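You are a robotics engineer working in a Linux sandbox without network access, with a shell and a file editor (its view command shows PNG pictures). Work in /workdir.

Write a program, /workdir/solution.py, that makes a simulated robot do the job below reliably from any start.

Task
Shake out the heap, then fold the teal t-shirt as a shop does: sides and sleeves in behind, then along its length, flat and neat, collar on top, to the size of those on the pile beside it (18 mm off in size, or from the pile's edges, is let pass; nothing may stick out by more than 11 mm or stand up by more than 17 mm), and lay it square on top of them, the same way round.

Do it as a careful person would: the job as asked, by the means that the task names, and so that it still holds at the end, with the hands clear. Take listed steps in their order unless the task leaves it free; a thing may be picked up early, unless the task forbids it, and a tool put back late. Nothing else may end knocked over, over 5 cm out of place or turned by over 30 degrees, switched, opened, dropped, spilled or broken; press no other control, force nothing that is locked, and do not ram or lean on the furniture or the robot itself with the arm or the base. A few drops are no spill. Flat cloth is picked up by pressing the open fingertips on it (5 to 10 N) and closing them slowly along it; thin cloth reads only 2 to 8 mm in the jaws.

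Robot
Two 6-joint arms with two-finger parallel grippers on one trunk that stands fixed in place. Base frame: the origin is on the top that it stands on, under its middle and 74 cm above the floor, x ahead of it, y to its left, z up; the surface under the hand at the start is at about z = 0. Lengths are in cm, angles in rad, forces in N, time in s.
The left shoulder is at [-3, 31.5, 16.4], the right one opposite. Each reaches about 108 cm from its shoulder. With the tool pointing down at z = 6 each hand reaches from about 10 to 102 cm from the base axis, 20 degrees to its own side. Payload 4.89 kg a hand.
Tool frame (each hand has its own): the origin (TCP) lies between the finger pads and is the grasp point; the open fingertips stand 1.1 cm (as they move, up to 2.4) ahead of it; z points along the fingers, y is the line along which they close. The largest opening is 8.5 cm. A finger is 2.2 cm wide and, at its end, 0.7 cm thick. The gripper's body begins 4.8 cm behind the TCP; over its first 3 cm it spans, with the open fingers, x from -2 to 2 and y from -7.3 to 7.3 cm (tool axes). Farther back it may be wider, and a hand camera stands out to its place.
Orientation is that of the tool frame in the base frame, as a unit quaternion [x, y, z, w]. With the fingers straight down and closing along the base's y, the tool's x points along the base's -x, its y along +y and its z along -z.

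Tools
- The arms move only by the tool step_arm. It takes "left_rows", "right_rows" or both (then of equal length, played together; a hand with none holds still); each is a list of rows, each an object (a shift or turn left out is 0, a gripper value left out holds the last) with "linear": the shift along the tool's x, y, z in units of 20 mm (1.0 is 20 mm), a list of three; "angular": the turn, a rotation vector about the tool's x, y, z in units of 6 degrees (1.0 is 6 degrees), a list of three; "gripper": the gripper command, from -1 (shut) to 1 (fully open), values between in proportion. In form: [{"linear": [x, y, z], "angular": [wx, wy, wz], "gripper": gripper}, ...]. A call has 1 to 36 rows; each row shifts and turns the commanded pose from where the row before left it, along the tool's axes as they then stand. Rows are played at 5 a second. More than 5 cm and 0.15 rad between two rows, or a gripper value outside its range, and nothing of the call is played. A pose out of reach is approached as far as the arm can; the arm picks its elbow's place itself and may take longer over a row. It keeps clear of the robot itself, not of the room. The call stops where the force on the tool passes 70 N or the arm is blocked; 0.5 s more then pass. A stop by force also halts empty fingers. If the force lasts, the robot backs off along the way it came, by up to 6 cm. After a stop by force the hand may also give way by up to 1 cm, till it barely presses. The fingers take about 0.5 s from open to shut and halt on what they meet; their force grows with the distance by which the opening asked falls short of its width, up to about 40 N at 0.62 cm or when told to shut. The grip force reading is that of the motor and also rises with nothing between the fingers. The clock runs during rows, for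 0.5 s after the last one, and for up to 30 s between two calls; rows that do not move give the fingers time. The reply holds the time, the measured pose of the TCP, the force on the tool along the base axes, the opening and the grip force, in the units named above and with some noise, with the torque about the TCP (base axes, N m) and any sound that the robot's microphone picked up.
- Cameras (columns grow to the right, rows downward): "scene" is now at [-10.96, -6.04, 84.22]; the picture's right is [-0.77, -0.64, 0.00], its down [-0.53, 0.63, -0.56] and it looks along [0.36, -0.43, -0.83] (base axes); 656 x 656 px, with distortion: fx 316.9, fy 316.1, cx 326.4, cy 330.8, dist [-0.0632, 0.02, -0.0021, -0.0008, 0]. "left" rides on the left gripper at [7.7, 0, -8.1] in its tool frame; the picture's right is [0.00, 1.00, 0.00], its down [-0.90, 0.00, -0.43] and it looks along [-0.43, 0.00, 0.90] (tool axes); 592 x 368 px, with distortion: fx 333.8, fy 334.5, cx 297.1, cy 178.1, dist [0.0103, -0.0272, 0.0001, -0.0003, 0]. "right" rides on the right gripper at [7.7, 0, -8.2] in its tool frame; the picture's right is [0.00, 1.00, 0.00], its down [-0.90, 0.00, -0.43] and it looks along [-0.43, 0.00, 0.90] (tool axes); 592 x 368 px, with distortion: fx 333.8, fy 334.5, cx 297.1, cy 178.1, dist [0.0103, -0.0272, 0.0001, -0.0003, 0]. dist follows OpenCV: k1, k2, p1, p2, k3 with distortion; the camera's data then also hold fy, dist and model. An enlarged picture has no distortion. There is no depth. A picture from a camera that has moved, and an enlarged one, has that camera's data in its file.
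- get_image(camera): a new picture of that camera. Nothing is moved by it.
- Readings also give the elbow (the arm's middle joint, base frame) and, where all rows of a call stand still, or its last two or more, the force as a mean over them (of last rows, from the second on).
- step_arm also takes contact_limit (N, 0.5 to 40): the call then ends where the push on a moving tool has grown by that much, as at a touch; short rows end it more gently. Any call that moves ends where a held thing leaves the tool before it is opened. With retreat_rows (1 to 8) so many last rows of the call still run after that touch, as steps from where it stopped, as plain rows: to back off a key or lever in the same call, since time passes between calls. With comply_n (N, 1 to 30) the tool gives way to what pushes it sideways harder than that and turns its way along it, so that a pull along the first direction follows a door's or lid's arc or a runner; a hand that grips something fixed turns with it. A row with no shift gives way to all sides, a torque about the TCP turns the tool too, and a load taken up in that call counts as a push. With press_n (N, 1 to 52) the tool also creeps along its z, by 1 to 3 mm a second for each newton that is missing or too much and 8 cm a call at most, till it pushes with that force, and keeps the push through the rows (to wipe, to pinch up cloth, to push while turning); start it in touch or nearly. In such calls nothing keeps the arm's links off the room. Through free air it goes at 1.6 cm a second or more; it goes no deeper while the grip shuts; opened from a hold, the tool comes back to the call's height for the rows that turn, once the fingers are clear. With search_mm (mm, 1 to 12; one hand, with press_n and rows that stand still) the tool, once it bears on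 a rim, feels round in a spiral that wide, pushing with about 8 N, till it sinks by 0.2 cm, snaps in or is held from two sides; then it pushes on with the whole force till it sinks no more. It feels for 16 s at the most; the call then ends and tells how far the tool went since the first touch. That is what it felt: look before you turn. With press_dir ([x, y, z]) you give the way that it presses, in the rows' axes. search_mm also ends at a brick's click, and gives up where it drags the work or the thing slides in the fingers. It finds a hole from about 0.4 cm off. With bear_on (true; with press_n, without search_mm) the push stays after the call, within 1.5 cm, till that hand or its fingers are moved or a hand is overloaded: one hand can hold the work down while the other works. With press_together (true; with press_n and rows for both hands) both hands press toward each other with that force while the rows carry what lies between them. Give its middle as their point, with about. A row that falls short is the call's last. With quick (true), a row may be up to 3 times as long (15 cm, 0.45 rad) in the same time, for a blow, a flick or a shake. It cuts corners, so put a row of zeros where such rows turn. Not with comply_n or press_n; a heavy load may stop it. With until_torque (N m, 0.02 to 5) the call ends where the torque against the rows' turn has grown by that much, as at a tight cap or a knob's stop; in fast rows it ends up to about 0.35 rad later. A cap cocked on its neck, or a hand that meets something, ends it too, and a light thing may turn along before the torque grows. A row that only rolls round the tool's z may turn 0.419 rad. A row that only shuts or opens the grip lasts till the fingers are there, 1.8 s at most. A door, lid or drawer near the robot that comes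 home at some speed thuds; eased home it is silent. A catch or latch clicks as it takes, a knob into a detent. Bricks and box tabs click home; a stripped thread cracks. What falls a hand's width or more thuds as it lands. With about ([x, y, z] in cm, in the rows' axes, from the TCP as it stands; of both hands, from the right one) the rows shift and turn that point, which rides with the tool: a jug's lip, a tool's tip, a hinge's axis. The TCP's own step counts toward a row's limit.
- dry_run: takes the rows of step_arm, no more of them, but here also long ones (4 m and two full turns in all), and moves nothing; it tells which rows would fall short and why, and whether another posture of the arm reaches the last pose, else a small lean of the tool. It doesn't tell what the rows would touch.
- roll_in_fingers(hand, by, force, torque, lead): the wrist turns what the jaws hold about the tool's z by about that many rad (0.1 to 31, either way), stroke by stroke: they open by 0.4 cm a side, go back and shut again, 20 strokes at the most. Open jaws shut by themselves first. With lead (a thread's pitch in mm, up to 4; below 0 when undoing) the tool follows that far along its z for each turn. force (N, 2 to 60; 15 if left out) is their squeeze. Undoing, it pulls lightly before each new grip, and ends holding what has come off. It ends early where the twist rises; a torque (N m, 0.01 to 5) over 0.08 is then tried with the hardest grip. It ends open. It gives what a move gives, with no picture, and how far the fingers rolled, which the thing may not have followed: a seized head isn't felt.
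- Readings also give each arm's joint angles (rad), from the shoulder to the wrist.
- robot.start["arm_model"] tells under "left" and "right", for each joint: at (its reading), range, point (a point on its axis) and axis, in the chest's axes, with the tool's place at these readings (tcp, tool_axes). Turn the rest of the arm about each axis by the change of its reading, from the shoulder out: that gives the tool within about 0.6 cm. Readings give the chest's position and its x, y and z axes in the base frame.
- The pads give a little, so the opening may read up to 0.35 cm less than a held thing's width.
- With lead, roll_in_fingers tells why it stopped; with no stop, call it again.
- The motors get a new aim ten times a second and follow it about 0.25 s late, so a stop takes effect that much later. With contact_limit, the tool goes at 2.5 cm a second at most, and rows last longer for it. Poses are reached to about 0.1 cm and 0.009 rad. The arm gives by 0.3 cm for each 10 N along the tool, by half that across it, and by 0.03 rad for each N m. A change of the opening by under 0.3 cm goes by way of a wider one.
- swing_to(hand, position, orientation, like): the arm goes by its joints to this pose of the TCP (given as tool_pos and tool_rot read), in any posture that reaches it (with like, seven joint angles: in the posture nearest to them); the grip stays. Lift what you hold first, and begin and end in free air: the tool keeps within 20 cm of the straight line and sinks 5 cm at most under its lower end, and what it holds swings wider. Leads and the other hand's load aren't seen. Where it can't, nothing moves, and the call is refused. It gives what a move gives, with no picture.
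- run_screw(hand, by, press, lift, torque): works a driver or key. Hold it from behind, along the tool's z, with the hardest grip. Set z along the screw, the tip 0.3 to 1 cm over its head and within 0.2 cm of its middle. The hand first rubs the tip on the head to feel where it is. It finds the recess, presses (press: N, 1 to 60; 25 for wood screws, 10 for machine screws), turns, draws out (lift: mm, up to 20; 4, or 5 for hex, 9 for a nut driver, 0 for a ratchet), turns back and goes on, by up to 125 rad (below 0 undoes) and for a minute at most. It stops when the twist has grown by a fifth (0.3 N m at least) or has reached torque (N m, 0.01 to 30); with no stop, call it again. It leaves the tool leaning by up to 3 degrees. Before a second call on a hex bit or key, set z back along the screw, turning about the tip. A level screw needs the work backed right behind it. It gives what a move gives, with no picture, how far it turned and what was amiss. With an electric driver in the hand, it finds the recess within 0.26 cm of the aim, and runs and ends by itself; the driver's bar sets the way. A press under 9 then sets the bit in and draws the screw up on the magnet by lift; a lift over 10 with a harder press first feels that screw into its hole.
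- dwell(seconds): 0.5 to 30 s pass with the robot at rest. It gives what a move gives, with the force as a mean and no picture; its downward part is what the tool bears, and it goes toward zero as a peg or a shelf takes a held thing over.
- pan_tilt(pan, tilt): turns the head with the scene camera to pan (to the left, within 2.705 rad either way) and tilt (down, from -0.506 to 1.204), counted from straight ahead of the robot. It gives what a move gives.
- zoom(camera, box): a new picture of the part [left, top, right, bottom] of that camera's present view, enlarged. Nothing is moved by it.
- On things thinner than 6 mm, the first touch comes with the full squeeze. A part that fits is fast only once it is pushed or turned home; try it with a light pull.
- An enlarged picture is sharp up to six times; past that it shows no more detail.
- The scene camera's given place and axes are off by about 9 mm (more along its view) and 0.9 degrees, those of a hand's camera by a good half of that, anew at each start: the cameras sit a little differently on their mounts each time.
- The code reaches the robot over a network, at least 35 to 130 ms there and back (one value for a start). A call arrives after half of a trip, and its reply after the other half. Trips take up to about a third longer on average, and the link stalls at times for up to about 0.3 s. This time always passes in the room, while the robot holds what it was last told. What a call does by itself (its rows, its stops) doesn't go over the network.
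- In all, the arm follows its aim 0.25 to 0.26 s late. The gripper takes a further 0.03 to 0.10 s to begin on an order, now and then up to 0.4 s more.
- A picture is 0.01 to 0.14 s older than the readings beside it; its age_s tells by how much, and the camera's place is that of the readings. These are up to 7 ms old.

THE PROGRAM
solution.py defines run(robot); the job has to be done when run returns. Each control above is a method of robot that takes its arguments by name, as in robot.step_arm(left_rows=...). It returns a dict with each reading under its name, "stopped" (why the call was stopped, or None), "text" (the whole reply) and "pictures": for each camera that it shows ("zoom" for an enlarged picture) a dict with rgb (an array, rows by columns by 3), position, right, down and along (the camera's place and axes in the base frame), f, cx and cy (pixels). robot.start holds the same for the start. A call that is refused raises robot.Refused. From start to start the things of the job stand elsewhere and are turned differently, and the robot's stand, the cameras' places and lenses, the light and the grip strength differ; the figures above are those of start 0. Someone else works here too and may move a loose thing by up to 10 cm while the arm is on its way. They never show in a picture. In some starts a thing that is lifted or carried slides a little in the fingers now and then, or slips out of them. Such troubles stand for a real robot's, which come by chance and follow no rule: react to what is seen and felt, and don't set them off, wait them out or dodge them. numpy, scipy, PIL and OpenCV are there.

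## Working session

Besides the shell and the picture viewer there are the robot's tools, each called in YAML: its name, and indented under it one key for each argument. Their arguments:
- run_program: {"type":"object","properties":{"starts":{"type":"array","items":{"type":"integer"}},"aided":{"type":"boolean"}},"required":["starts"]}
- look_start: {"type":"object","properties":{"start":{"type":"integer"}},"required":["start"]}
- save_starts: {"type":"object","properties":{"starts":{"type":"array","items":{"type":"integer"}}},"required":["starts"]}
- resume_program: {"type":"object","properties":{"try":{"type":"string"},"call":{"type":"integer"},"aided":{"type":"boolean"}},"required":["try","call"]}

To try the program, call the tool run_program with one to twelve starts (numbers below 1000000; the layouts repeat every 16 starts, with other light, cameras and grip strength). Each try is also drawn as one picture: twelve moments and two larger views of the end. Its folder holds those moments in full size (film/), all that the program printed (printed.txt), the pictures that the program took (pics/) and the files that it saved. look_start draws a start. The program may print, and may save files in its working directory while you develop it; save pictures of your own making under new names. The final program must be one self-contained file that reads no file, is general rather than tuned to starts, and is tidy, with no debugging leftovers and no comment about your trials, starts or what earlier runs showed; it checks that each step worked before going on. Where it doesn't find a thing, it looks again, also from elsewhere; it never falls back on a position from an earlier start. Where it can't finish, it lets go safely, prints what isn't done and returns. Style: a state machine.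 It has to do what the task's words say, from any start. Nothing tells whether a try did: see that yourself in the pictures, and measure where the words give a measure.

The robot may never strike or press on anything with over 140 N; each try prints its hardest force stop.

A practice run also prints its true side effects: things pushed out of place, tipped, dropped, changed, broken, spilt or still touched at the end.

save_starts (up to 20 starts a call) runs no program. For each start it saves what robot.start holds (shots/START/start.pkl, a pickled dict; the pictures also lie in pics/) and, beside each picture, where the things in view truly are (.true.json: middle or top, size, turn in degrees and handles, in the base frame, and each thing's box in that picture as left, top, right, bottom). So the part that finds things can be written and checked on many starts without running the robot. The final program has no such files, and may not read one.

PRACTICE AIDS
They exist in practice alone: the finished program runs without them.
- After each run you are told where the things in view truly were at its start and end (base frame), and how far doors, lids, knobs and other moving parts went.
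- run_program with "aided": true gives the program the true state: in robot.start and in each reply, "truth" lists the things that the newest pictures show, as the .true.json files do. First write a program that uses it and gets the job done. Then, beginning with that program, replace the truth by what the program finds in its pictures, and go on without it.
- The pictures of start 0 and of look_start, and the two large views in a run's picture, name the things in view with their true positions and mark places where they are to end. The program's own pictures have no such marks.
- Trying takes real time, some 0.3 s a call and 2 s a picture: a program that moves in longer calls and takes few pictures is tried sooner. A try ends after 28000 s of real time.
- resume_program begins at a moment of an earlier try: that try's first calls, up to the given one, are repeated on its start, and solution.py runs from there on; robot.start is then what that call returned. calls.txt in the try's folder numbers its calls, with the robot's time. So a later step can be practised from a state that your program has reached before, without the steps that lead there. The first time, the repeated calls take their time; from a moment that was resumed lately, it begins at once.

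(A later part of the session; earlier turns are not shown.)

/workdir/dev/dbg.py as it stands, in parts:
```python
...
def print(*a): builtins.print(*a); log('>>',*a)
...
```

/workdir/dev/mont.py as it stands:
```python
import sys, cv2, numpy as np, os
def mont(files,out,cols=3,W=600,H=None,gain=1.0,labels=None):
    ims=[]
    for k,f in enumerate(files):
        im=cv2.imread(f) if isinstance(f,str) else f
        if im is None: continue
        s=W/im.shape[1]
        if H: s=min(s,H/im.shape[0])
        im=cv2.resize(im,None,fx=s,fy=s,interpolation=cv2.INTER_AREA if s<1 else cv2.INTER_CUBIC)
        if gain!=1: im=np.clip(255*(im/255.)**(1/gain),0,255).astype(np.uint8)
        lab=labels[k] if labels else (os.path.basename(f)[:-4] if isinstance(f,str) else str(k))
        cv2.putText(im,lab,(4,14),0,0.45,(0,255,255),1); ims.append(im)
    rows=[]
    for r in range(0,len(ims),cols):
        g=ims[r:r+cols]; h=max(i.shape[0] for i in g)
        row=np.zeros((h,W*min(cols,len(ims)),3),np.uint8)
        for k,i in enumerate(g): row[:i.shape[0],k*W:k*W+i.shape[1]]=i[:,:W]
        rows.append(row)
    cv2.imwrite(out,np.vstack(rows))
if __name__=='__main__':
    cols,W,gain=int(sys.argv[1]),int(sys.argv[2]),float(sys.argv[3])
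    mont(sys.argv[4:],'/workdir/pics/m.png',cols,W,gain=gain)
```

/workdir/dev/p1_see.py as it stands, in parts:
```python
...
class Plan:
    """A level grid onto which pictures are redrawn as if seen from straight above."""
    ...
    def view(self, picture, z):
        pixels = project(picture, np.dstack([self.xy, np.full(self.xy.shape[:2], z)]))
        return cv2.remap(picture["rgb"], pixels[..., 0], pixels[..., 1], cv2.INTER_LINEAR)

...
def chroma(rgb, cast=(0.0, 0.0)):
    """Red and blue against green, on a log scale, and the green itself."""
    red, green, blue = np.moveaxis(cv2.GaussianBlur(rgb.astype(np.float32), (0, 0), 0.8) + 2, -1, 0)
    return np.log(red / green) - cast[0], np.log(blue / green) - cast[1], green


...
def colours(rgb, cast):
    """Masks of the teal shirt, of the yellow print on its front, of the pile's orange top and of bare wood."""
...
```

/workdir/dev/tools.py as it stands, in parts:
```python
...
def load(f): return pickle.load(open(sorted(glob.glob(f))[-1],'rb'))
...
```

```bash
cd /workdir; sed -n 1,290p dev/p3_job.py
```

```text
# ------------------------------------------------------------- state machine

TABLE = Plan((2, -48), (70, 48), 0.25)
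ROOM = Plan((-25, -100), (70, 100), 0.5)
OVERVIEW = (130, 150, 530, 480)
HANG_VIEW = (130, 20, 530, 420)
PILE_HEIGHT = 4.1
PAIRS = ((("hem", 1), ("hem", -1)), (("cuff", 1), ("cuff", -1)), (("side", 1), ("cuff", 1)), (("side", -1), ("cuff", -1)))
MOST_VISITS = {"shake_out": 14, "spread": 20, "fold_first_side": 5, "stack": 6, "recover": 14, "survey": 4,
               "return_pile": 6, "pick_up": 16, "inspect": 40}


class Job:
    """Each state is a method that does one step, checks it and returns the next state."""

    def __init__(self, robot):
        self.worker = Worker(robot)
        self.random = np.random.default_rng(1)
        self.visits = Counter()
        self.resume = self.survey
        self.home = self.pile = self.pile_hand = self.side_wall = None
        self.pile_moved = self.stacked = False
        self.holder, self.by_corner, self.hanging = None, False, None
        self.shirt = self.centre = self.axis = self.shoulders = None
        self.rehangs = 0

    def run(self):
        state = self.survey
        while state:
            name = state.__name__
            self.visits[name] += 1
            if self.visits[name] > MOST_VISITS.get(name, 12):
                state = self.give_up
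            print("%.0f s: %s" % (self.worker.reading["time_s"], state.__name__))
            try:
                state = state()
            except (Setback, self.worker.robot.Refused) as setback:
                print("  setback:", setback)
                state = self.recover

    # ---- looking

    def overview(self, z=0.5):
        shirt = see_shirt(self.worker.picture("scene", OVERVIEW), TABLE, z)
        if shirt is None:
            raise Setback("the shirt is not in front of the robot")
        return shirt

    def side_view(self, hand):
        self.worker.fast({hand: pose((38, SIDE[hand] * 26), 42, 90 * SIDE[hand], (0, -18 * SIDE[hand]))}).go()
        return self.worker.picture(hand)

    def views(self):
        """Pictures of the whole table, taken one at a time for as long as more are asked for."""
        yield self.worker.picture("scene")
        for hand in reversed(HANDS):
            yield self.side_view(hand)
        for pan in (-0.9, 0.9):
            self.worker.call("pan_tilt", pan=pan, tilt=1.0)
            picture = self.worker.picture("scene")
            self.worker.call("pan_tilt", pan=0.0, tilt=1.1)
            yield picture

    def find(self, what, see, z):
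        for picture in self.views():
            patch = see(picture, ROOM, z)
            if patch:
                return patch.centre
        raise Setback("the %s is nowhere to be seen" % what)

    def inward(self, hand, xy):
        """The way to lean over a place: ahead, or also inward where it lies close inside the arm's base."""
        away = xy - self.worker.base[hand]
        return -45 * SIDE[hand] if away[1] * SIDE[hand] < -12 and away[0] < 14 else 0

    def close_look(self, what, see, hand, xy, z):
        for _ in range(3):
            place = np.clip(xy, (-4, -82), (self.worker.wall - 16, 82))
            picture = self.worker.picture_from_above(hand, place, self.inward(hand, place), 20)
            patch = see(picture, Plan.around(xy, 30, 0.15), z)
            if patch is None:
                xy = self.find(what, see, z)
            elif np.linalg.norm(patch.centre - xy) > 7:
                xy = patch.centre
            else:
                return picture, patch
        raise Setback("no clear view of the " + what)

    def look_at_pile(self, xy):
        z = PILE_HEIGHT - 1
        picture, patch = self.close_look("pile", see_pile, self.pile_hand, xy, z)
        self.pile = Box.fit(patch, self.pile and self.pile.axis)
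        if self.home is None:
            self.pile.axis = collar_end(picture, self.pile, PILE_HEIGHT)
        print("  pile:", self.pile)

    def measure(self, see, xy, z):
        """A rectangle as the mean of two opposite views, in which the camera's own errors cancel."""
        pictures = [self.worker.picture_from_above(self.pile_hand, xy, yaw, 11) for yaw in (-90, 90)]
        patches = [see(picture, Plan.around(xy, 22, 0.12), z) for picture in pictures]
        if None in patches:
            raise Setback("the pile is not where it was put")
        return Box.mean([Box.fit(patch, self.pile.axis) for patch in patches]), patches

    # ---- where the pile goes

    def lane(self):
        """The y along which the pile slides to and from its home, clear of the arm's base."""
        base = self.worker.base[self.pile_hand][1]
        offset = self.home.centre[1] - base
        return base + np.sign(offset) * max(abs(offset), self.pile.width / 2 + 9.3)

    def lane_end(self):
        return min(38.0, self.worker.wall - 27)

    def free_span(self):
        """The stretch of y in front of the robot that the pile leaves free."""
        span = [-34.0, 34.0]
        if self.pile_moved:
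            side = SIDE[self.pile_hand]
            span[side > 0] = side * min(34.0, (side * self.pile.corners()[:, 1]).min())
        return span

    def pile_in_the_way(self):
        return (SIDE[self.pile_hand] * self.pile.corners()[:, 1]).min() < 25

    def slide_pile(self, goal):
        hand, pile, lane = self.pile_hand, self.pile, self.lane()
        path = []
        if pile.centre[0] < self.lane_end() - 6:
            path = [(np.array([pile.centre[0] + 6, lane]), 0.7 * heading(pile.axis)),
                    (np.array([self.lane_end() - 2, lane]), 0.0)]
        self.pile_moved = True
        self.worker.drag(hand, pile, path + [(goal, 0.0)], PILE_HEIGHT - 1.4, toward(self.inward(hand, self.home.centre)))
        self.pile = pile.moved(goal, X)

    # ---- states: getting ready

    def survey(self):
        worker = self.worker
        worker.call("pan_tilt", pan=0.0, tilt=1.1)
        worker.park()
        worker.wall = 45 + np.mean([table_end(worker.picture(h), np.array([45, SIDE[h] * 20]), X, 35) for h in HANDS])
        xy = self.find("pile", see_pile, PILE_HEIGHT)
        self.pile_hand = "left" if xy[1] > 0 else "right"
        side = SIDE[self.pile_hand]
        self.side_wall = 40 + table_end(self.side_view(self.pile_hand), np.array([38, side * 40]), side * Y, 60)
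        print("  table ends at x %.1f and y %.1f" % (worker.wall, side * self.side_wall))
        self.look_at_pile(xy)
        self.home = self.pile
        self.resume = self.inspect
        return self.clear_table if self.pile_in_the_way() else self.pick_up

    def clear_table(self):
        """Slides the pile out of the space that the folding needs."""
        side = SIDE[self.pile_hand]
        if self.pile_moved:
            self.look_at_pile(self.pile.centre)
        y = side * min(max(side * self.lane(), 42), self.side_wall - self.pile.width / 2 - 3)
        self.slide_pile(np.array([self.lane_end() + 5, y]))
        self.look_at_pile(self.pile.centre - side * 5 * Y)
        return self.pick_up if not self.visits["pick_up"] else self.inspect

    # ---- states: from a heap to a flat shirt

    def take_one(self, shirt, spots, bite, **options):
        """Pinches the first of the spots that a hand can get at, the free or nearer hand first."""
        worker = self.worker
        for xy, out in spots:
            for hand in sorted(set(HANDS) - worker.holding, key=lambda h: -SIDE[h] * xy[1]):
                away = xy - worker.base[hand]
                across = left_of(unit(away))
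                grip = worker.grip_for(hand, xy, out if np.linalg.norm(away) > 26 else across * np.sign(across @ out), bite)
                off_pile = self.pile.beyond(xy)
                if worker.can_pinch(hand, grip) and not -1.5 < off_pile < bite + 1:
                    worker.pinch({hand: grip}, shirt, PILE_HEIGHT * (off_pile < 0), **options)
                    return hand
        raise Setback("no corner of the shirt is in reach")

    def pick_up(self):
        """Takes the heap by the sharpest corner that sticks out of it."""
        worker = self.worker
        worker.park()
        xy = self.find("shirt", see_shirt, 4.0)
        hand = "left" if xy[1] > 0 else "right"
        worker.park({OTHER[hand]: ASIDE[OTHER[hand]], hand: PARK[hand]})
        _, shirt = self.close_look("shirt", see_shirt, hand, xy, 2.0)
        doubt = 0.04 * (self.visits["pick_up"] - 1)
        corners = sorted(shirt.corners(), key=lambda c: c[2] + doubt * self.random.normal())
        self.holder = self.take_one(shirt, [c[:2] for c in corners], 4.0, thickness=2.0, hover=20)
        self.by_corner = False
        return self.shake_out

    def shake_out(self):
        """Shakes the shirt in one hand and draws it out along the table, so that its lowest corner lies farthest."""
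        worker, hand = self.worker, self.holder
        side, lean = SIDE[hand], (0, 55 * SIDE[hand])
        ends = np.clip(np.add(self.free_span(), (8, -8)), -24, 24)
        start, end = ends[::side]
        worker.by([hand], z=9).fast({hand: pose((38, worker.at[hand][1]), 26), OTHER[hand]: ASIDE[OTHER[hand]]})
        worker.fast({hand: pose((38, ends.mean() - 6 * side), 72, 0, lean)})
        worker.shake([hand], 14)
        worker.fast({hand: pose((35, start), 61, 0, lean)}).to({hand: pose((36, end), 2.5)}, step=9, turn=0.3).go()
        worker.check_hold()
        if self.pile_in_the_way():
            worker.release({hand: side * Y}, 2)
            worker.park()
            return self.clear_table
        return self.take_far_corner

    def take_far_corner(self):
        """The free hand takes the far corner. Two true corners are spread; else the shirt hangs by the new one."""
        worker, first = self.worker, self.holder
        shirt = self.overview()
        away = heading(-SIDE[first] * Y) + self.random.uniform(-20, 20)
        self.holder = self.take_one(shirt, [shirt.tip(toward(away + more)) for more in (0, 40, -40)], 3.0)
        if self.by_corner:
            self.hanging = ("corners", 60.0, 34.0)
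            return self.spread
        worker.release({first: SIDE[first] * Y}, 2)
        self.by_corner = True
        return self.shake_out

    def spread(self):
        """Pulls the shirt taut between the hands, shakes it and lays it down."""
        worker = self.worker
        kind, span, drop = self.hanging
        _, turn, apart = worker.pair()
        low, high = self.free_span()
        margin = min(span, 56) / 2 + 5.5
        middle = np.array([36, np.clip(0, low + margin, high - margin) if self.pile_moved else 0])
        height = min(drop + 12, 56)
        yaws = {h: 90 * round((worker.at[h][3] - turn) / 90) for h in HANDS}
        worker.by(HANDS, z=9).both(middle, height, width=min(span - 5, apart - 1), yaws=yaws).go()
        worker.both(middle, height, width=span + 5, step=0.5).go(contact_limit=2.5)
        worker.check_hold()
        width = worker.pair()[2] - 1
        worker.both(middle, height, width=width).shake(HANDS, 12)
        picture = worker.picture("scene", HANG_VIEW)
        front = colours(picture["rgb"], picture["cast"])[1].sum() > 40
        note("spread", kind, "width", width, "front", front)
        if kind == "hem" and front:
            self.lay_across(drop)
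            return self.change_hands
        self.lay_ahead(middle[1], width, drop, kind == "hem")
        return self.inspect

    def lay_ahead(self, y, width, drop, by_hem):
        worker = self.worker
        far = min(57, worker.wall - 9.5) if by_hem else min(19 + drop, 55, worker.wall - 11)
        near = max(far - drop - 3, 10 + 0.3 * max(width - 32, 0))
        worker.both((near, y), drop - 0.5, lean=(28, 0), step=8).wait()
        worker.both((far, y), 1.2, lean=(-12, 0), step=6)
        if by_hem:
            worker.release(every(HANDS, X))
        else:
            worker.release({h: X if abs(nearest(worker.at[h][3], 0, 180)) > 45 else SIDE[h] * Y for h in HANDS}, 2)
        worker.park()

    def lay_across(self, drop):
        worker = self.worker
        x = min(36, worker.wall - 26.5)
        worker.both((x, 19), drop - 0.5, -90, lean=(0, -28), step=9).both((x, -14), 1.2, -90, lean=(0, 22), step=6)
        worker.release(every(HANDS, -Y), 2.5)
        worker.park()

    def change_hands(self):
        """The hem lies crosswise; taken with the hands exchanged, the shirt hangs with its back to the robot."""
        shirt = self.overview()
        near, far = (shirt.tip(toward(-90 + angle))[0] for angle in (-35, 35))
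        along = unit(far - near)
        spots = [(near + 1.9 * along, -left_of(along)), (far - 1.9 * along, -left_of(along))]
        if abs(np.linalg.norm(far - near) - 2 * HEM[0]) < 6 and self.take_pair(shirt, PAIRS[0], *spots):
            return self.spread
        return self.inspect

    def inspect(self):
        """Sees how the shirt lies, and either starts folding or chooses where to take it next."""
        self.resume = self.inspect
        shirt = see_shirt(self.worker.picture("scene", OVERVIEW), TABLE)
        if shirt is None or shirt.shown < 0.75 or shirt.area < 550:
            return self.pick_up
        if self.pile_in_the_way():
            return self.clear_table if self.pile.beyond(shirt.points).min() > 1 else self.pick_up
        (flat_misfit, flat), (misfit, lie) = fit_lies(shirt)
        print("  misfit flat %.2f, folded once %.2f" % (flat_misfit, misfit))
        if flat_misfit < 0.45:
            misfit, lie = flat_misfit, flat
```

```bash
cd /workdir; sed -n 290,530p dev/p3_job.py
```

```text
            misfit, lie = flat_misfit, flat
            if self.ready_to_fold(shirt, flat):
                return self.fold_first_side
        spots = []
        if misfit < 0.6:
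            handles = {key: find_handle(shirt, lie, *key) for pair in PAIRS for key in pair}
            for pair in PAIRS:
                if all(handles[key] for key in pair):
                    left, right = sorted((handles[key] for key in pair), key=lambda spot: -spot[0][1])
                    if self.take_pair(shirt, pair, left, right) or self.take_pair(shirt, pair, right, left):
                        return self.spread
            spots = [handle for handle in handles.values() if handle]
            if not spots:
                normal = turned(X, lie[3])
                spots = [(shirt.reach(shirt.centre, -normal, 0 * X), -normal)]
                self.holder, self.by_corner = self.take_one(shirt, spots, 3.0), False
                return self.shake_out
        away = 180 + self.random.uniform(-50, 50)
        spots += [shirt.tip(toward(away + more)) for more in (0, 45, -45, 90, -90)]
        self.holder, self.by_corner = self.take_one(shirt, spots, 3.0), True
        return self.shake_out

    def take_pair(self, shirt, pair, left, right):
        """Pinches two handles, if the hands can get at them this way round."""
        worker = self.worker
        turn = nearest(90 - heading(left[0] - right[0]), 0)
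        grips = {h: worker.grip_for(h, *spot, later=turn) for h, spot in zip(HANDS, (left, right))}
        if abs(turn) > 115 or not all(worker.can_pinch(h, g) and self.pile.beyond(g.xy) > 3 for h, g in grips.items()):
            return False
        a, b = (HANDLES[name][1] * (mirror, 1) for name, mirror in pair)
        self.hanging = (pair[0][0], np.linalg.norm(a - b), abs((PATTERN - a) @ left_of(unit(b - a))).max() - 2.3)
        worker.pinch(grips, shirt)
        return True

    def ready_to_fold(self, shirt, lie):
        """Whether the shirt lies face down, collar toward the robot, with no part of it tucked in."""
        centre, axis = body_frame(shirt, lie)
        if shirt.front is not None or axis[0] > -0.95 or abs(centre[1]) > 4:
            return False
        outs = [s * left_of(axis) for s in (1, -1)]

        def extent(d, offset):
            return (shirt.reach(centre, d, offset) - centre) @ d

        sides = [extent(out, v * axis) for out in outs for v in (-20, -12, -4)]
        hem = [extent(-axis, 14 * out) for out in outs]
        shoulders = [extent(axis, 8.3 * out) for out in outs]
        sleeves = [((shirt.outline - centre) @ out).max() for out in outs]
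        note("flat", centre, axis, "sides", np.array(sides), "hem", np.array(hem), "shoulders", np.array(shoulders), "sleeves", np.array(sleeves))
        slack = min(self.rehangs, 3) * 0.5
        self.rehangs += 1
        self.shirt, self.centre, self.axis = shirt, centre, axis
        return (min(sides) > 16.2 - slack and min(hem) > 21.3 - slack and min(shoulders) > 20.3 - slack
                and np.ptp(shoulders) < 1.6 + slack and min(sleeves) > 20.5 - slack)

    # ---- states: folding

    def fold_side(self, hand, half_width):
        """Folds the side and sleeve by this hand over the line half_width from the middle."""
        worker, shirt, centre, axis = self.worker, self.shirt, self.centre, self.axis
        out = -SIDE[hand] * left_of(axis)
        offsets = shirt.outline - centre
        sleeve = max((offsets @ axis)[(offsets @ (out + 0.3 * axis)).argmax()] - 1.8, 9)
        grips = {hand: Grip(shirt.reach(centre, out, -19 * axis), out, jaw_yaw(out, 0), 2.5),
                 OTHER[hand]: Grip(shirt.reach(centre, out, sleeve * axis), out, jaw_yaw(out, 180 * SIDE[hand]), 2.5)}
        edges = worker.pinch(grips, shirt)
        lines = {hand: half_width - 0.3, OTHER[hand]: half_width + 0.1}
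        ends = {h: edges[h] + out * (g.bite - 2 * ((g.xy - centre) @ out - lines[h])) for h, g in grips.items()}
        worker.arc(ends, {hand: 1.2, OTHER[hand]: 1.4 if hand == "right" else 2.2}, 10)
        worker.release(every(HANDS, -out))
        worker.fast({h: pose(worker.at[h][:2] + (8 * (h != hand), 12 * SIDE[h]), 28, g.yaw / 2) for h, g in grips.items()})
        worker.park()
        self.shirt = self.overview(0.8)
        return out

    def fold_first_side(self):
        half = (self.pile.width + 0.2) / 2
        out = self.fold_side("right", half)
        distance, slope, bulge = self.shirt.side(self.centre, out, self.axis, (-21, 19))
        print("  first fold %.1f from the middle, slope %.3f, bulge %.1f" % (distance, slope, bulge))
        if abs(distance - half) > 1.5 or abs(slope) > 0.06 or bulge > 1.0:
            raise Setback("the first side is not folded cleanly")
        self.centre, self.axis = self.centre + out * (distance - half), unit(self.axis + slope * out)
        return self.fold_second_side

    def fold_second_side(self):
        self.fold_side("left", (self.pile.width + 0.2) / 2)
        strip = Box.fit(self.shirt, self.axis)
        print("  strip:", strip)
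        if abs(strip.width - self.pile.width) > 1.5 or strip.bulge > 1.2 or strip.length < 43:
            raise Setback("the sides are not folded cleanly")
        return self.fold_length

    def corner_spots(self, shirt, box, d, inset):
        """For each hand the point on a folded piece's end toward d that lies the inset from its side."""
        spots = {}
        for hand in HANDS:
            out = left_of(d) * np.sign(left_of(d)[1]) * SIDE[hand]
            side = (shirt.reach(box.centre, out, d * (box.length / 2 - 5.5)) - box.centre) @ out
            spots[hand] = shirt.reach(box.centre, d, out * (side - inset))
        return spots

    def fold_length(self):
        """Folds the hem up to the shoulders."""
        worker, shirt = self.worker, self.shirt
        strip = Box.fit(shirt, self.axis)
        axis, bite = strip.axis, 2.5
        hem, self.shoulders = (self.corner_spots(shirt, strip, s * axis, 2.2) for s in (-1, 1))
        edges = worker.pinch({h: Grip(hem[h], -axis, jaw_yaw(axis, -90 * SIDE[h]), bite) for h in HANDS}, shirt, thickness=0.6)
        worker.arc({h: edges[h] + self.shoulders[h] - hem[h] - (bite + 0.1) * axis for h in HANDS}, every(HANDS, 2.2), 12)
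        worker.release(every(HANDS, axis))
        worker.park()
        self.folded_piece()
        self.resume = self.fetch_pile
        return self.fetch_pile

    def folded_piece(self):
        """Looks at the shirt folded on the table; one that is not of the pile's size must be spread again."""
        resume, self.resume = self.resume, self.inspect
        self.shirt = self.overview(1.3)
        piece = Box.fit(self.shirt, self.axis)
        print("  folded shirt:", piece)
        if abs(piece.width - self.pile.width) > 1.6 or abs(piece.length - self.pile.length - 0.7) > 1.8 or piece.bulge > 1.3:
            raise Setback("the folded shirt is not neat")
        self.resume = resume
        return piece

    # ---- states: onto the pile

    def fetch_pile(self):
        """Slides the pile next to the folded shirt, where both hands reach it."""
        side = SIDE[self.pile_hand]
        beside = (side * self.shirt.outline[:, 1]).max() + 2.8 + self.pile.width / 2
        goal = np.array([self.lane_end(), side * beside])
        self.look_at_pile(self.pile.centre - side * 5 * Y * (abs(self.pile.centre[1]) > self.side_wall - 18))
        if np.linalg.norm(self.pile.centre - goal) > 2.5:
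            self.slide_pile(goal)
        self.pile, _ = self.measure(see_pile, goal, PILE_HEIGHT - 1)
        print("  pile:", self.pile)
        self.worker.park()
        if np.linalg.norm(self.pile.centre - goal) > 3.5 or self.pile.axis[0] < 0.97:
            raise Setback("the pile did not come along")
        return self.stack

    def stack(self):
        """Lifts the folded shirt by its open end and turns it over onto the pile, collar up."""
        worker, pile = self.worker, self.pile
        piece = self.folded_piece()
        axis = piece.axis
        spots = self.corner_spots(self.shirt, piece, axis, 2.4)
        grips = {h: Grip(spots[h], axis, jaw_yaw(axis, -90 * SIDE[h]),
                         3.2 + np.clip((spots[h] - self.shoulders[h]) @ axis, 0, 1.5)) for h in HANDS}
        worker.pinch(grips, self.shirt, thickness=1.0)
        self.resume = self.inspect
        middle, turn, _ = worker.pair()
        held = np.mean([g.xy - g.bite * axis for g in grips.values()], 0) - piece.centre
        drop = held @ axis + piece.length / 2
        worker.both(middle - 0.35 * drop * axis, 0.6 * drop, turn, step=4.5)
        worker.both(middle - 0.8 * drop * axis, drop + 8, turn, step=4.5)
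        turn += nearest(heading(pile.axis) - heading(-axis), 0)
        goal = pile.centre + pile.axis * (held @ axis) - left_of(pile.axis) * (held @ left_of(axis))
        start = goal - pile.axis * (drop + 0.8)
        lean = np.array([25, -8 * SIDE[self.pile_hand]])
        worker.both(start, drop + 8, turn, lean=lean, step=4.5).wait(2).go()
        worker.check_hold()
        worker.both(start, drop + PILE_HEIGHT, turn, lean=lean, step=4.5)
        for s in np.linspace(0, 1, 9)[1:]:
            worker.both(start + (goal - start) * s, PILE_HEIGHT + 2 + (drop - 2) * (1 - s ** 1.5), turn,
                        lean=lean * (1 - 0.8 * s, 1), step=8)
        worker.release(every(HANDS, pile.axis))
        worker.park()
        return self.check_stack

    def check_stack(self):
        pile = self.pile
        top, patches = self.measure(see_shirt, pile.centre, PILE_HEIGHT + 1.2)
        print("  on the pile:", top)
        off = abs(pile.beyond(top.corners())).max()
        print("  %.1f from the pile's edges" % off)
        self.worker.park()
        if off > 2.5 or top.bulge > 1.5 or all(patch.front is None for patch in patches):
            raise Setback("the shirt does not lie square on the pile")
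        self.stacked, self.resume = True, self.return_pile
        self.push_pile_home()
        return self.finish

    def push_pile_home(self):
        hand, pile, worker = self.pile_hand, self.pile, self.worker
        lane = self.lane()
        if abs(lane - pile.centre[1]) > 3.5:
            back = Y * np.sign(pile.centre[1] - lane)
            edge = pile.centre + 0.7 * X + back * pile.width / 2
            worker.push(hand, edge, edge + Y * (lane - pile.centre[1]), [heading(back)] * 2)
            self.locate_stack(np.array([pile.centre[0], lane]))
        pile = self.pile
        goal = np.array([self.home.centre[0] + 1.0, lane])
        if pile.centre[0] - goal[0] > 2:
            angles = [heading(pile.axis), np.clip(heading(self.home.axis), -8, 8) / 2]
            ends = [centre + (pile.length / 2 + 1.6) * toward(angle) for centre, angle in zip((pile.centre, goal), angles)]
            worker.push(hand, *ends, angles)
            self.locate_stack(goal)

    def locate_stack(self, xy):
        _, patch = self.close_look("pile", see_shirt, self.pile_hand, xy, PILE_HEIGHT + 1.2)
        top = Box.fit(patch, self.pile.axis)
        print("  stack:", top)
        self.pile = self.pile.moved(top.centre, top.axis)

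    def return_pile(self):
        self.locate_stack(self.pile.centre)
        self.push_pile_home()
        return self.finish

    def finish(self):
        if np.linalg.norm(self.pile.centre - self.home.centre) > 4:
            raise Setback("the pile is not back in its place")
        self.worker.by([self.pile_hand], 10 * X, 6).go()
        print("Done: the folded shirt lies on the pile, and the pile is in its place.")

    # ---- states: when things go wrong

    def recover(self):
        self.worker.let_go(PILE_HEIGHT * self.pile_moved)
        return self.resume

    def give_up(self):
        try:
            self.worker.let_go(PILE_HEIGHT * self.pile_moved)
        except (Setback, self.worker.robot.Refused) as setback:
            print("  setback:", setback)
        print("Not done: " + ("the pile is not back in its place." if self.stacked else "the shirt is not folded and on the pile."))


def run(robot):
    Job(robot).run()
```

```bash
cd /workdir; ls runs | tr '\n' ' '; echo; ls runs/019_start6 | tr '\n' ' ' | cut -c1-1500; echo; sed -n 1,30p runs/019_start6/log.txt | cut -c1-220; cat dev/ms.sh; cat dev/ov.py
```

```text
002_start1 003_start0 004_start0 005_start1 005_start10 005_start11 005_start13 005_start4 005_start5 006_start13 006_start3 006_start5 006_start9 007_start13 007_start3 007_start5 007_start9 008_start13 009_start13 010_start13 011_start13 012_start10 012_start13 013_start10 013_start13 014_start13 015_start13 016_start13 016_start7 017_start13 018_start13 019_start0 019_start12 019_start5 019_start6 
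001_survey_l.jpg 001_survey_l.pkl 002_survey_r.jpg 002_survey_r.pkl 003_views_s.jpg 003_views_s.pkl 004_side_view_r.jpg 004_side_view_r.pkl 005_above_r.jpg 005_above_r.pkl 006_above_r.jpg 006_above_r.pkl 007_views_s.jpg 007_views_s.pkl 008_above_r.jpg 008_above_r.pkl 009_aim_r.jpg 009_aim_r.pkl 010_overview_s.jpg 010_overview_s.pkl 011_aim_l.jpg 011_aim_l.pkl 012_overview_s.jpg 012_overview_s.pkl 013_aim_r.jpg 013_aim_r.pkl 014_spread_s.jpg 014_spread_s.pkl 015_inspect_s.jpg 015_inspect_s.pkl 016_aim_l.jpg 016_aim_l.pkl 017_aim_r.jpg 017_aim_r.pkl 018_spread_s.jpg 018_spread_s.pkl 019_inspect_s.jpg 019_inspect_s.pkl 020_aim_l.jpg 020_aim_l.pkl 021_overview_s.jpg 021_overview_s.pkl 022_aim_r.jpg 022_aim_r.pkl 023_spread_s.jpg 023_spread_s.pkl 024_inspect_s.jpg 024_inspect_s.pkl 025_aim_r.jpg 025_aim_r.pkl 026_overview_s.jpg 026_overview_s.pkl 027_aim_l.jpg 027_aim_l.pkl 028_spread_s.jpg 028_spread_s.pkl 029_inspect_s.jpg 029_inspect_s.pkl 030_aim_l.jpg 030_aim_l.pkl 031_aim_r.jpg 031_aim_r.pkl 032_spread_s.jpg 032_spread_s.pkl 033_inspect_s.jpg 033_inspect_s.pkl 034_aim_l.jpg 034_aim_l.pkl 035_aim_r.jpg 035_aim_r.pkl 036_spread_s.jpg 036_spread_s.pkl 037_inspect_s.jpg 037_inspect_s.pkl 038_aim_r.jpg 038_aim_r.pkl 039_aim_l.jpg 039_aim_l.pkl 040_overview_s.jpg 040_overview_s.pkl 041_inspect_s.jpg 041_inspect_s.pkl 042_aim_l.jpg 042_aim_l.pkl 043_aim_r.jpg 043_aim_r.pkl 044_spread_s.jpg 044_spread_s.pkl 045_inspect_s.jpg 045_inspect_s.pkl 046_aim_l.jpg 046_aim_l.pkl 047_aim_r.jp

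>> 0 s: survey
#1 survey<run t 1.5 r1 | 38.7 -3.5 35.1 F -0.1 0.2 -0.5 o8.51 g0 | 36.6 -50.5 27.1 F 0.9 -0.2 0.5 o8.52 g0
#2 park<survey t 3.4 r2 | 46.2 19.6 41.7 F -0.3 -0.5 0.2 o8.51 g0 | 46.4 -19.6 42.2 F 0.6 -0.2 0.5 o8.52 g0
   pic 001_survey_l #3
   pic 002_survey_r #4
   pic 003_views_s #5
#6 side_view<survey t 5.3 r8 | 37.9 -26.0 42.2 F 0.6 0.9 0.3 o8.52 g0
   pic 004_side_view_r #7
>>   table ends at x 72.1 and y -79.0
#8 picture_from_above<close_look t 7.2 r10 | 24.0 -56.8 30.2 F -0.1 -0.6 0.4 o8.52 g0
   pic 005_above_r #9
#10 picture_from_above<close_look t 8.4 r12 | 14.5 -63.9 29.9 F -0.7 0.3 0.5 o8.52 g0
   pic 006_above_r #11
>>   pile: 21.9 x 26.7 at (12.3, -62.0) heading 88, bulge 0.7
>> 8 s: pick_up
#12 park<pick_up t 10.4 r15 | 46.2 19.7 41.7 F 0.0 0.2 0.3 o8.51 g0 | 46.0 -20.2 41.6 F -0.6 0.2 -0.4 o8.52 g0
   pic 007_views_s #13
#14 park<pick_up t 12.3 r19 | 49.8 29.6 29.9 F -0.4 0.1 0.5 o8.51 g0 | 46.0 -20.2 41.6 F 1.1 0.9 -0.5 o8.52 g0
#15 picture_from_above<close_look t 14.0 r20 | 30.4 -25.2 30.1 F 0.2 0.0 -0.1 o8.52 g0
   pic 008_above_r #16
#17 pinch<take_one t 15.4 r22 | 35.7 -34.4 20.1 F 0.3 -0.4 0.1 o8.52 g0
   pic 009_aim_r #18
  - aim right [ 0.2 -1. ] 0.11
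#19 pinch<take_one t 18.1 r42 | 34.9 -34.2 0.9 F -0.9 0.6 0.4 o4.97 g0
#20 pinch<take_one t 20.1 r67 | 33.4 -32.4 0.5 F 0.5 -0.4 3.1 o0.45 g10
#21 pinch<take_one t 21.3 r80 | 33.4 -32.3 0.7 F -0.6 -0.2 0.3 o0.42 g28
>> 21 s: shake_out
#22 shake<shake_out t 25.9 r131 | 49.8 29.7 29.9 F -1.0 -0.5 0.5 o8.51 g0 | 37.6 5.7 72.1 F 0.1 -0.2 -1.5 o0.36 g25
#23 shake_out<run t 28.7 r164 | 36.1 -23.8 2.5 F -0.2 0.5 -0.1 o0.33 g25
>> 29 s: take_far_corner
#!/bin/bash
# ms.sh run pattern out cols W
cd /workdir; python3 dev/mont.py ${4:-6} ${5:-320} 1.3 $(ls runs/$1/*.jpg | grep -E "$2"); cp pics/m.png pics/$3.png
# ov.py out x0 x1 y0 y1 res z cols files...
import sys,pickle,numpy as np,cv2
exec(open('/workdir/dev/p0_head.py').read()); exec(open('/workdir/dev/p1_see.py').read())
sys.path.insert(0,'/workdir/dev'); from mont import mont
def ortho(p,x0,x1,y0,y1,res,z):
    P=Plan((x0,y0),(x1,y1),res); im=P.view(p,z)[::-1,::-1,::-1].copy(); im=np.clip(255*(im/255.)**(1/1.3),0,255).astype(np.uint8)
    for x in range(int(np.ceil(x0/5))*5,int(x1),5):
        for y in range(int(np.ceil(y0/5))*5,int(y1),5): cv2.circle(im,(int((y1-y)/res),int((x1-x)/res)),1,(255,255,255) if x%10 or y%10 else (0,0,255),-1)
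    return im
if __name__=='__main__':
    a=list(map(float,sys.argv[2:8])); F=sys.argv[9:]; ims=[ortho(pickle.load(open(f,'rb')),*a) for f in F]
    mont(ims,'/workdir/pics/%s.png'%sys.argv[1],int(sys.argv[8]),ims[0].shape[1],labels=[f.split('/')[-2][:3]+f.split('start')[-1][:-4] for f in F])
```

```bash
cd /workdir; dev/ms.sh 019_start6 '00[3-6]_' a 2 592; dev/ms.sh 013_start10 '00[1-6]_' b 3 500; ls runs/013_start10 | head -20 | tr '\n' ' '; ls shots | tr '\n' ' '
```

```text
001_truth_s.pkl 001_truth_s.png calls.txt film film.png log.txt pics printed.txt solution.py 0 1 10 11 12 13 14 15 2 3 4 5 6 7 8 9 ls: cannot access 'runs/013_start10/*.jpg': No such file or directory
Traceback (most recent call last):
  File "/workdir/dev/mont.py", line 22, in <module>
    mont(sys.argv[4:],'/workdir/pics/m.png',cols,W,gain=gain)
    ~~~~^^^^^^^^^^^^^^^^^^^^^^^^^^^^^^^^^^^^^^^^^^^^^^^^^^^^^
  File "/workdir/dev/mont.py", line 19, in mont
    cv2.imwrite(out,np.vstack(rows))
                    ~~~~~~~~~^^^^^^
ValueError: need at least one array to concatenate
```

View /workdir/pics/a.png

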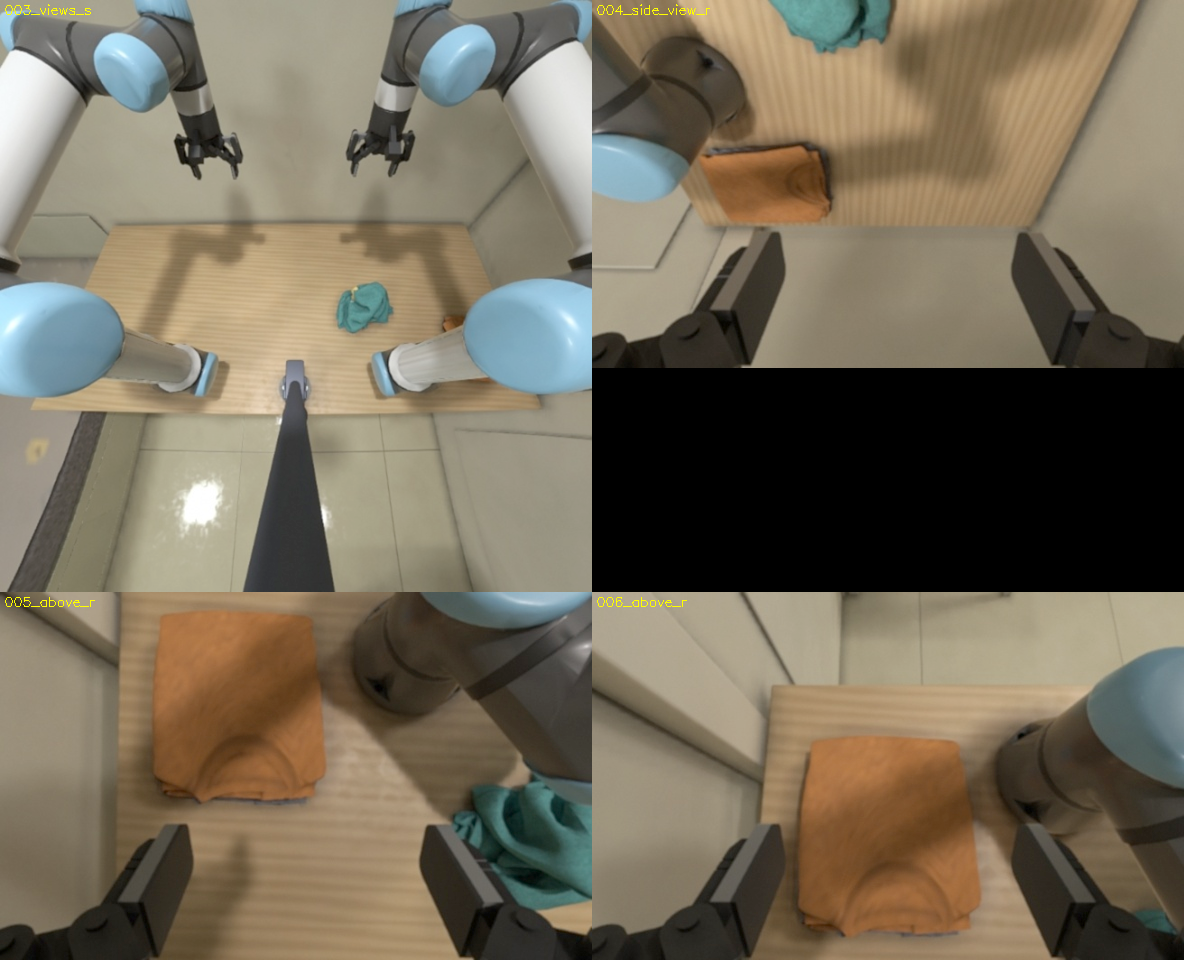

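```bash
cd /workdir; cat > dev/t1.py <<'E'
import sys,pickle,glob,numpy as np,cv2
exec(open('/workdir/dev/p0_head.py').read()); exec(open('/workdir/dev/p1_see.py').read())
sys.path.insert(0,'/workdir/dev'); from mont import mont
ims=[]
for f in ['runs/019_start6/005_above_r.pkl','runs/019_start6/006_above_r.pkl','runs/019_start0/005_above_r.pkl','runs/019_start5/005_above_r.pkl','runs/019_start12/005_above_r.pkl']:
    p=pickle.load(open(f,'rb')); P=Plan((-10,-90),(45,-35),0.15); rgb=P.view(p,3.1)
    t,y,o,w=colours(rgb,p['cast']); r,b,g=chroma(rgb,p['cast'])
    print(f,p['cast'],'orange r',np.percentile(r[o],(2,10,50,90)).round(2),'b',np.percentile(b[o],(2,10,50,90,98)).round(2),'wood r',np.percentile(r[w],(10,50,90,99)).round(2),np.percentile(b[w],(1,10,50,90)).round(2))
    im=rgb[...,::-1].copy(); c=cv2.findContours(o.astype(np.uint8),0,1)[0]; cv2.drawContours(im,c,-1,(0,255,0),1); ims.append(im[::-1,::-1].copy())
    ims.append(cv2.applyColorMap(np.clip((r-b-0.4)*200,0,255).astype(np.uint8),cv2.COLORMAP_JET)[::-1,::-1].copy())
mont(ims,'pics/a.png',4,367)
E
python3 dev/t1.py; ls runs/005_start10 runs/005_start10/pics | tr '\n' ' ' | cut -c1-900; ls shots/10 shots/10/pics
```

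```text
runs/019_start6/005_above_r.pkl [-0.04976076  0.09017683] orange r [0.42 0.54 0.57 0.6 ] b [-1.03 -0.96 -0.81 -0.72 -0.6 ] wood r [0.15 0.25 0.29 0.37] [-0.64 -0.52 -0.43 -0.3 ]
runs/019_start6/006_above_r.pkl [-0.04976076  0.09017683] orange r [0.39 0.54 0.57 0.59] b [-1.03 -0.92 -0.79 -0.71 -0.61] wood r [0.12 0.23 0.29 0.37] [-0.61 -0.48 -0.38 -0.28]
runs/019_start0/005_above_r.pkl [0.01055942 0.02041606] orange r [0.45 0.53 0.55 0.59] b [-1.23 -1.12 -0.85 -0.76 -0.7 ] wood r [0.2  0.25 0.28 0.35] [-0.69 -0.58 -0.47 -0.34]
runs/019_start5/005_above_r.pkl [ 0.01548562 -0.01836764] orange r [0.46 0.53 0.55 0.58] b [-1.17 -1.08 -0.87 -0.79 -0.69] wood r [0.11 0.24 0.27 0.37] [-0.72 -0.54 -0.43 -0.27]
runs/005_start10: calls.txt film film.png pics printed.txt scene0.pkl scene0.png solution.py  runs/005_start10/pics: 000_left.json 000_left.png 000_right.json 000_right.png 000_scene.json 000_scene.png 013_scene.json 013_scene.png 
shots/10:
pics
start.pkl

shots/10/pics:
000_left.json
000_left.png
000_left.true.json
000_right.json
000_right.png
000_right.true.json
000_scene.json
000_scene.png
000_scene.true.jsonTraceback (most recent call last):
  File "/workdir/dev/t1.py", line 6, in <module>
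    p=pickle.load(open(f,'rb')); P=Plan((-10,-90),(45,-35),0.15); rgb=P.view(p,3.1)
                  ~~~~^^^^^^^^
FileNotFoundError: [Errno 2] No such file or directory: 'runs/019_start12/005_above_r.pkl'
```

View /workdir/pics/a.png

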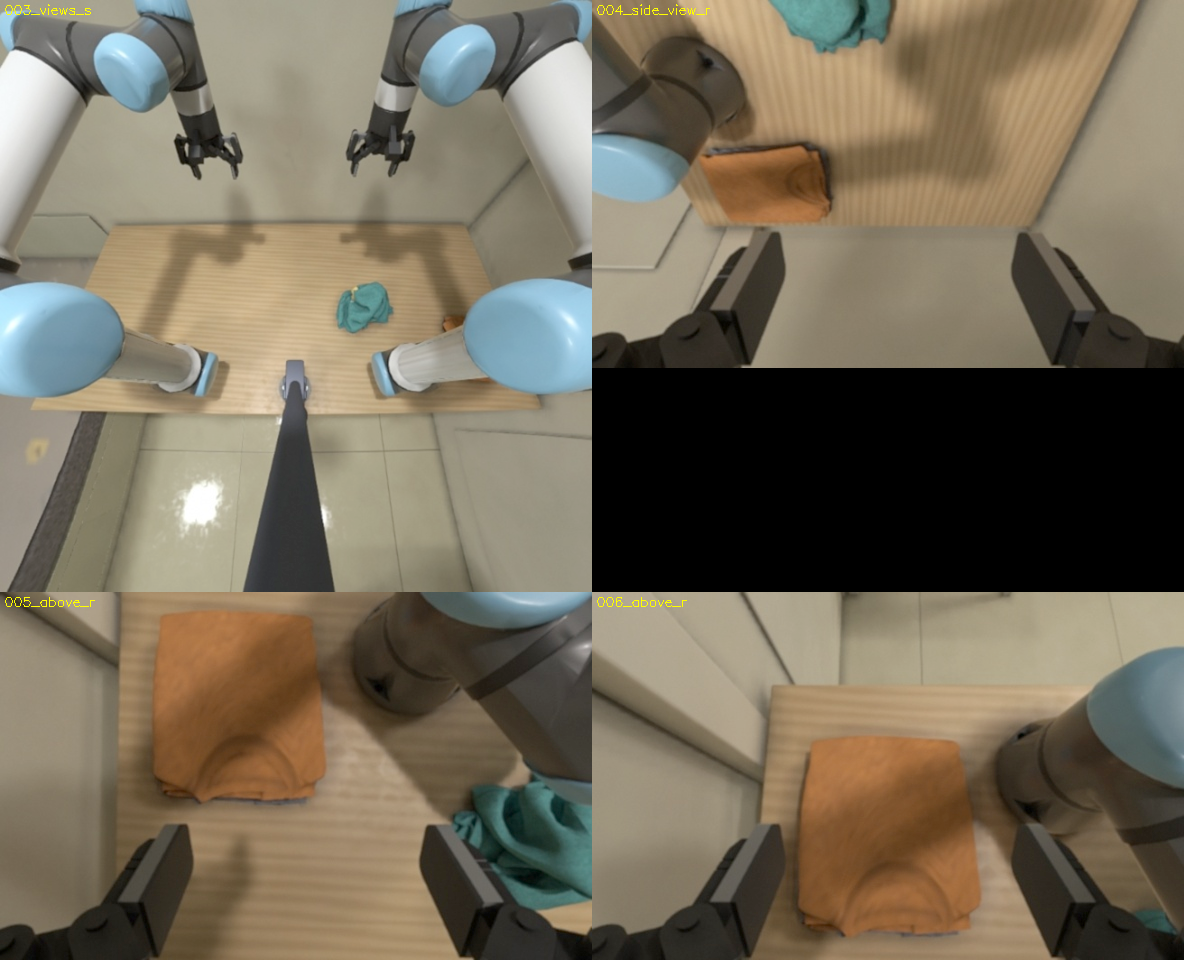

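View /workdir/runs/005_start10/film.png

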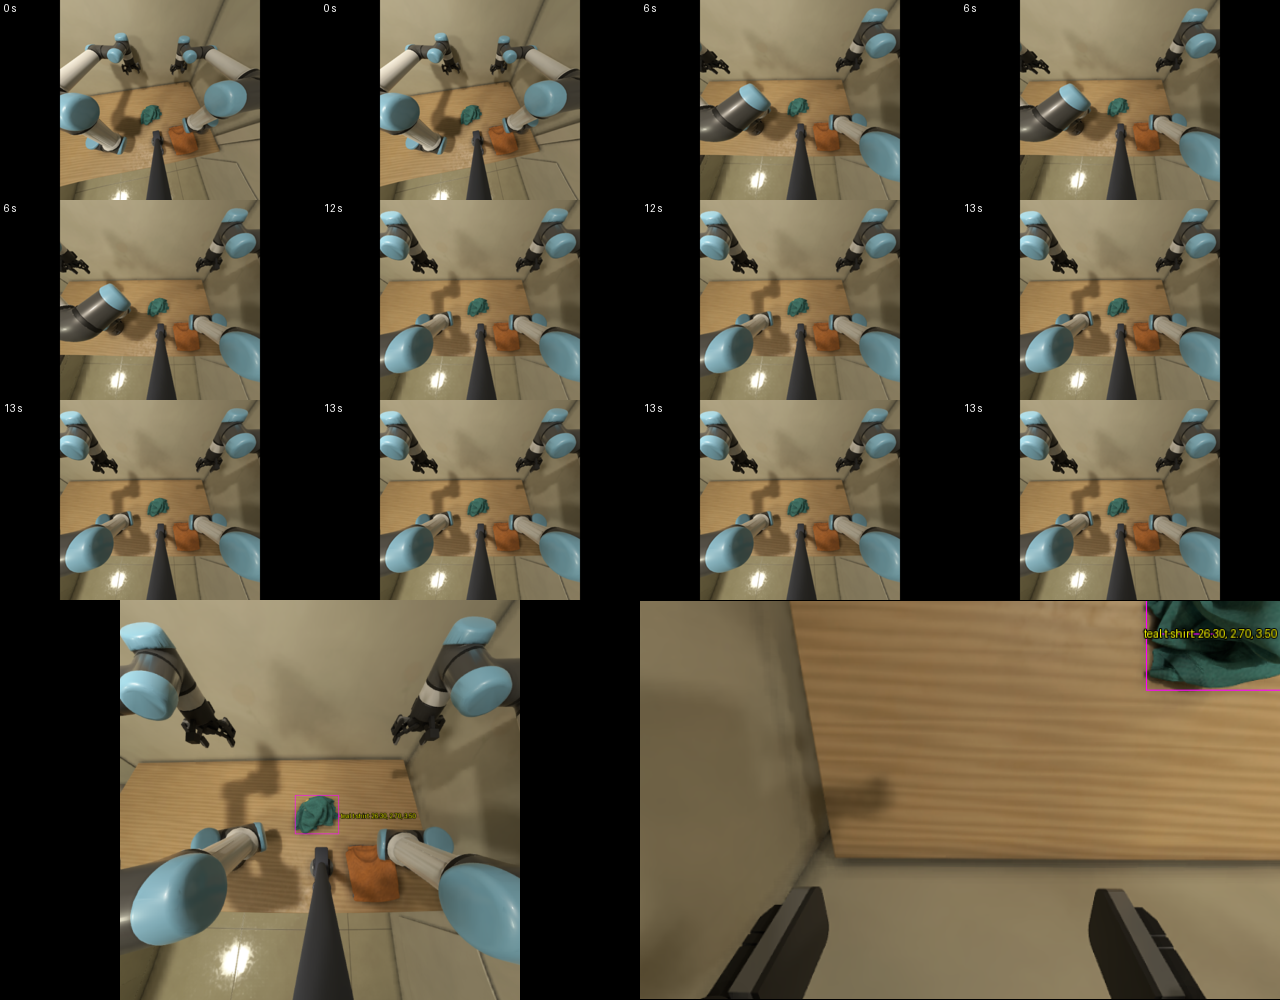

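```bash
cd /workdir; sed -i "s#,'runs/019_start12/005_above_r.pkl'##" dev/t1.py; python3 dev/t1.py >/dev/null
```

```text
(no output)
```

View /workdir/pics/a.png

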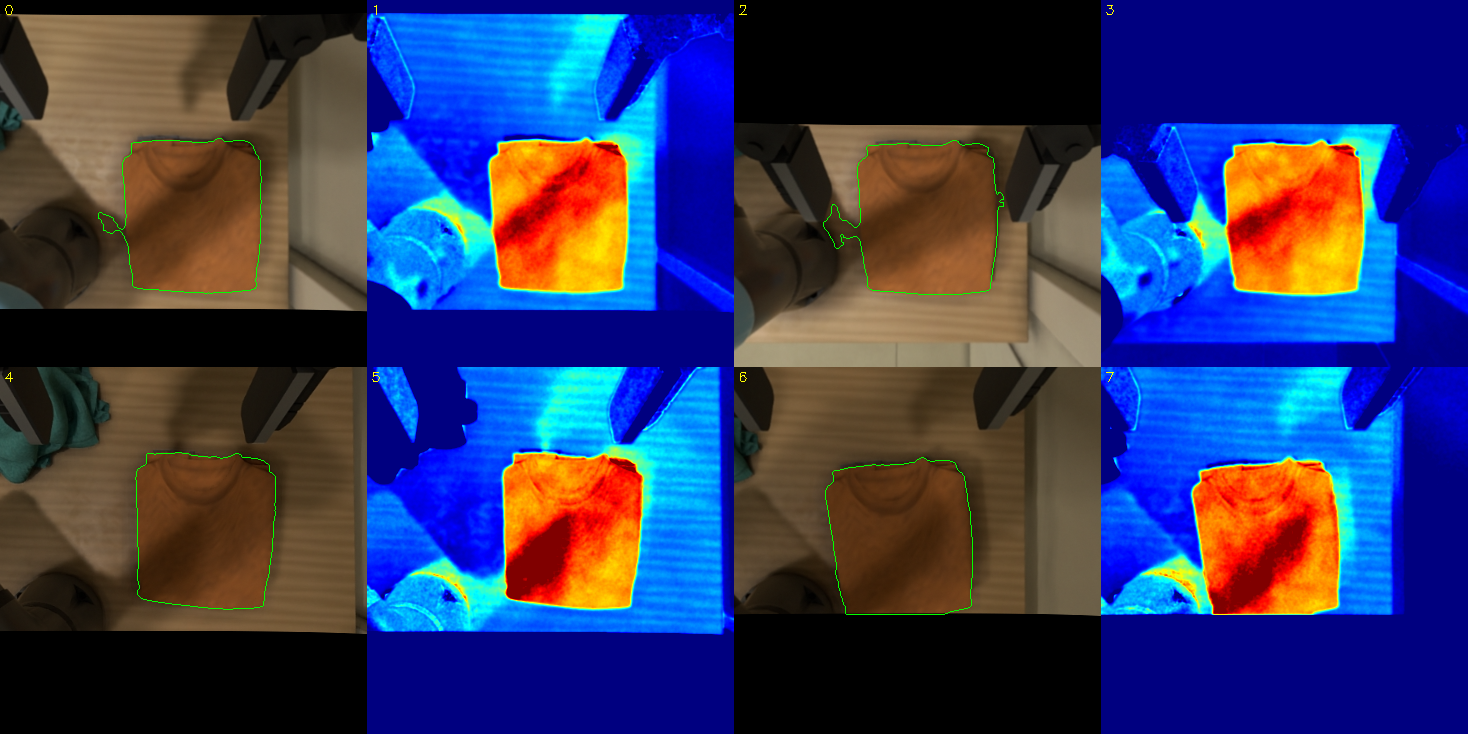

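```bash
cd /workdir; for s in 5 6 12; do grep -nE "flat \[|first fold|strip|folded shirt|pic .*(inspect|overview)" runs/019_start$s/log.txt | tail -12 | cut -c1-260; echo; done
```

```text
77:   pic 019_inspect_s #56
97:   pic 023_inspect_s #69
117:   pic 027_inspect_s #82
128:   pic 029_overview_s #89
145:   pic 032_inspect_s #101
165:   pic 036_inspect_s #114
186:   pic 040_inspect_s #128
188:  - flat [38.44 -1.41] [-1.   -0.05] sides [17.19 17.28 17.33 17.65 17.3  17.28] hem [23.85 23.85] shoulders [23.6  23.09] sleeves [26.5  26.41]
200:   pic 043_overview_s #137
201:>>   first fold 10.5 from the middle, slope 0.109, bulge 0.4
207:   pic 044_inspect_s #140
226:   pic 048_inspect_s #153

90:   pic 021_overview_s #64
107:   pic 024_inspect_s #76
118:   pic 026_overview_s #83
135:   pic 029_inspect_s #95
155:   pic 033_inspect_s #108
175:   pic 037_inspect_s #121
177:  - flat [37.4  -1.27] [-1.   -0.05] sides [17.73 17.59 17.48 17.59 17.48 17.4 ] hem [23.96 23.57] shoulders [23.02 23.83] sleeves [26.4  23.77]
189:   pic 040_overview_s #130
190:>>   first fold 11.4 from the middle, slope 0.072, bulge 0.3
196:   pic 041_inspect_s #133
215:   pic 045_inspect_s #146
235:   pic 049_inspect_s #159

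106:   pic 024_inspect_s #75
126:   pic 028_overview_s #88
146:   pic 032_inspect_s #102
148:  - flat [40.52  2.43] [-1. -0.] sides [17.75 17.48 17.7  17.5  17.53 17.56] hem [23.44 23.28] shoulders [22.54 22.74] sleeves [24.15 22.87]
160:   pic 035_overview_s #111
161:>>   first fold 10.5 from the middle, slope 0.052, bulge 0.4
173:   pic 038_overview_s #120
174:>>   strip: 20.0 x 47.9 at (41.4, 2.2) heading -176, bulge 0.3
186:   pic 041_overview_s #129
187:>>   folded shirt: 20.9 x 24.2 at (29.2, 1.6) heading 179, bulge 0.3
204:   pic 045_overview_s #141
205:>>   folded shirt: 20.9 x 24.2 at (29.2, 1.6) heading 179, bulge 0.4
```

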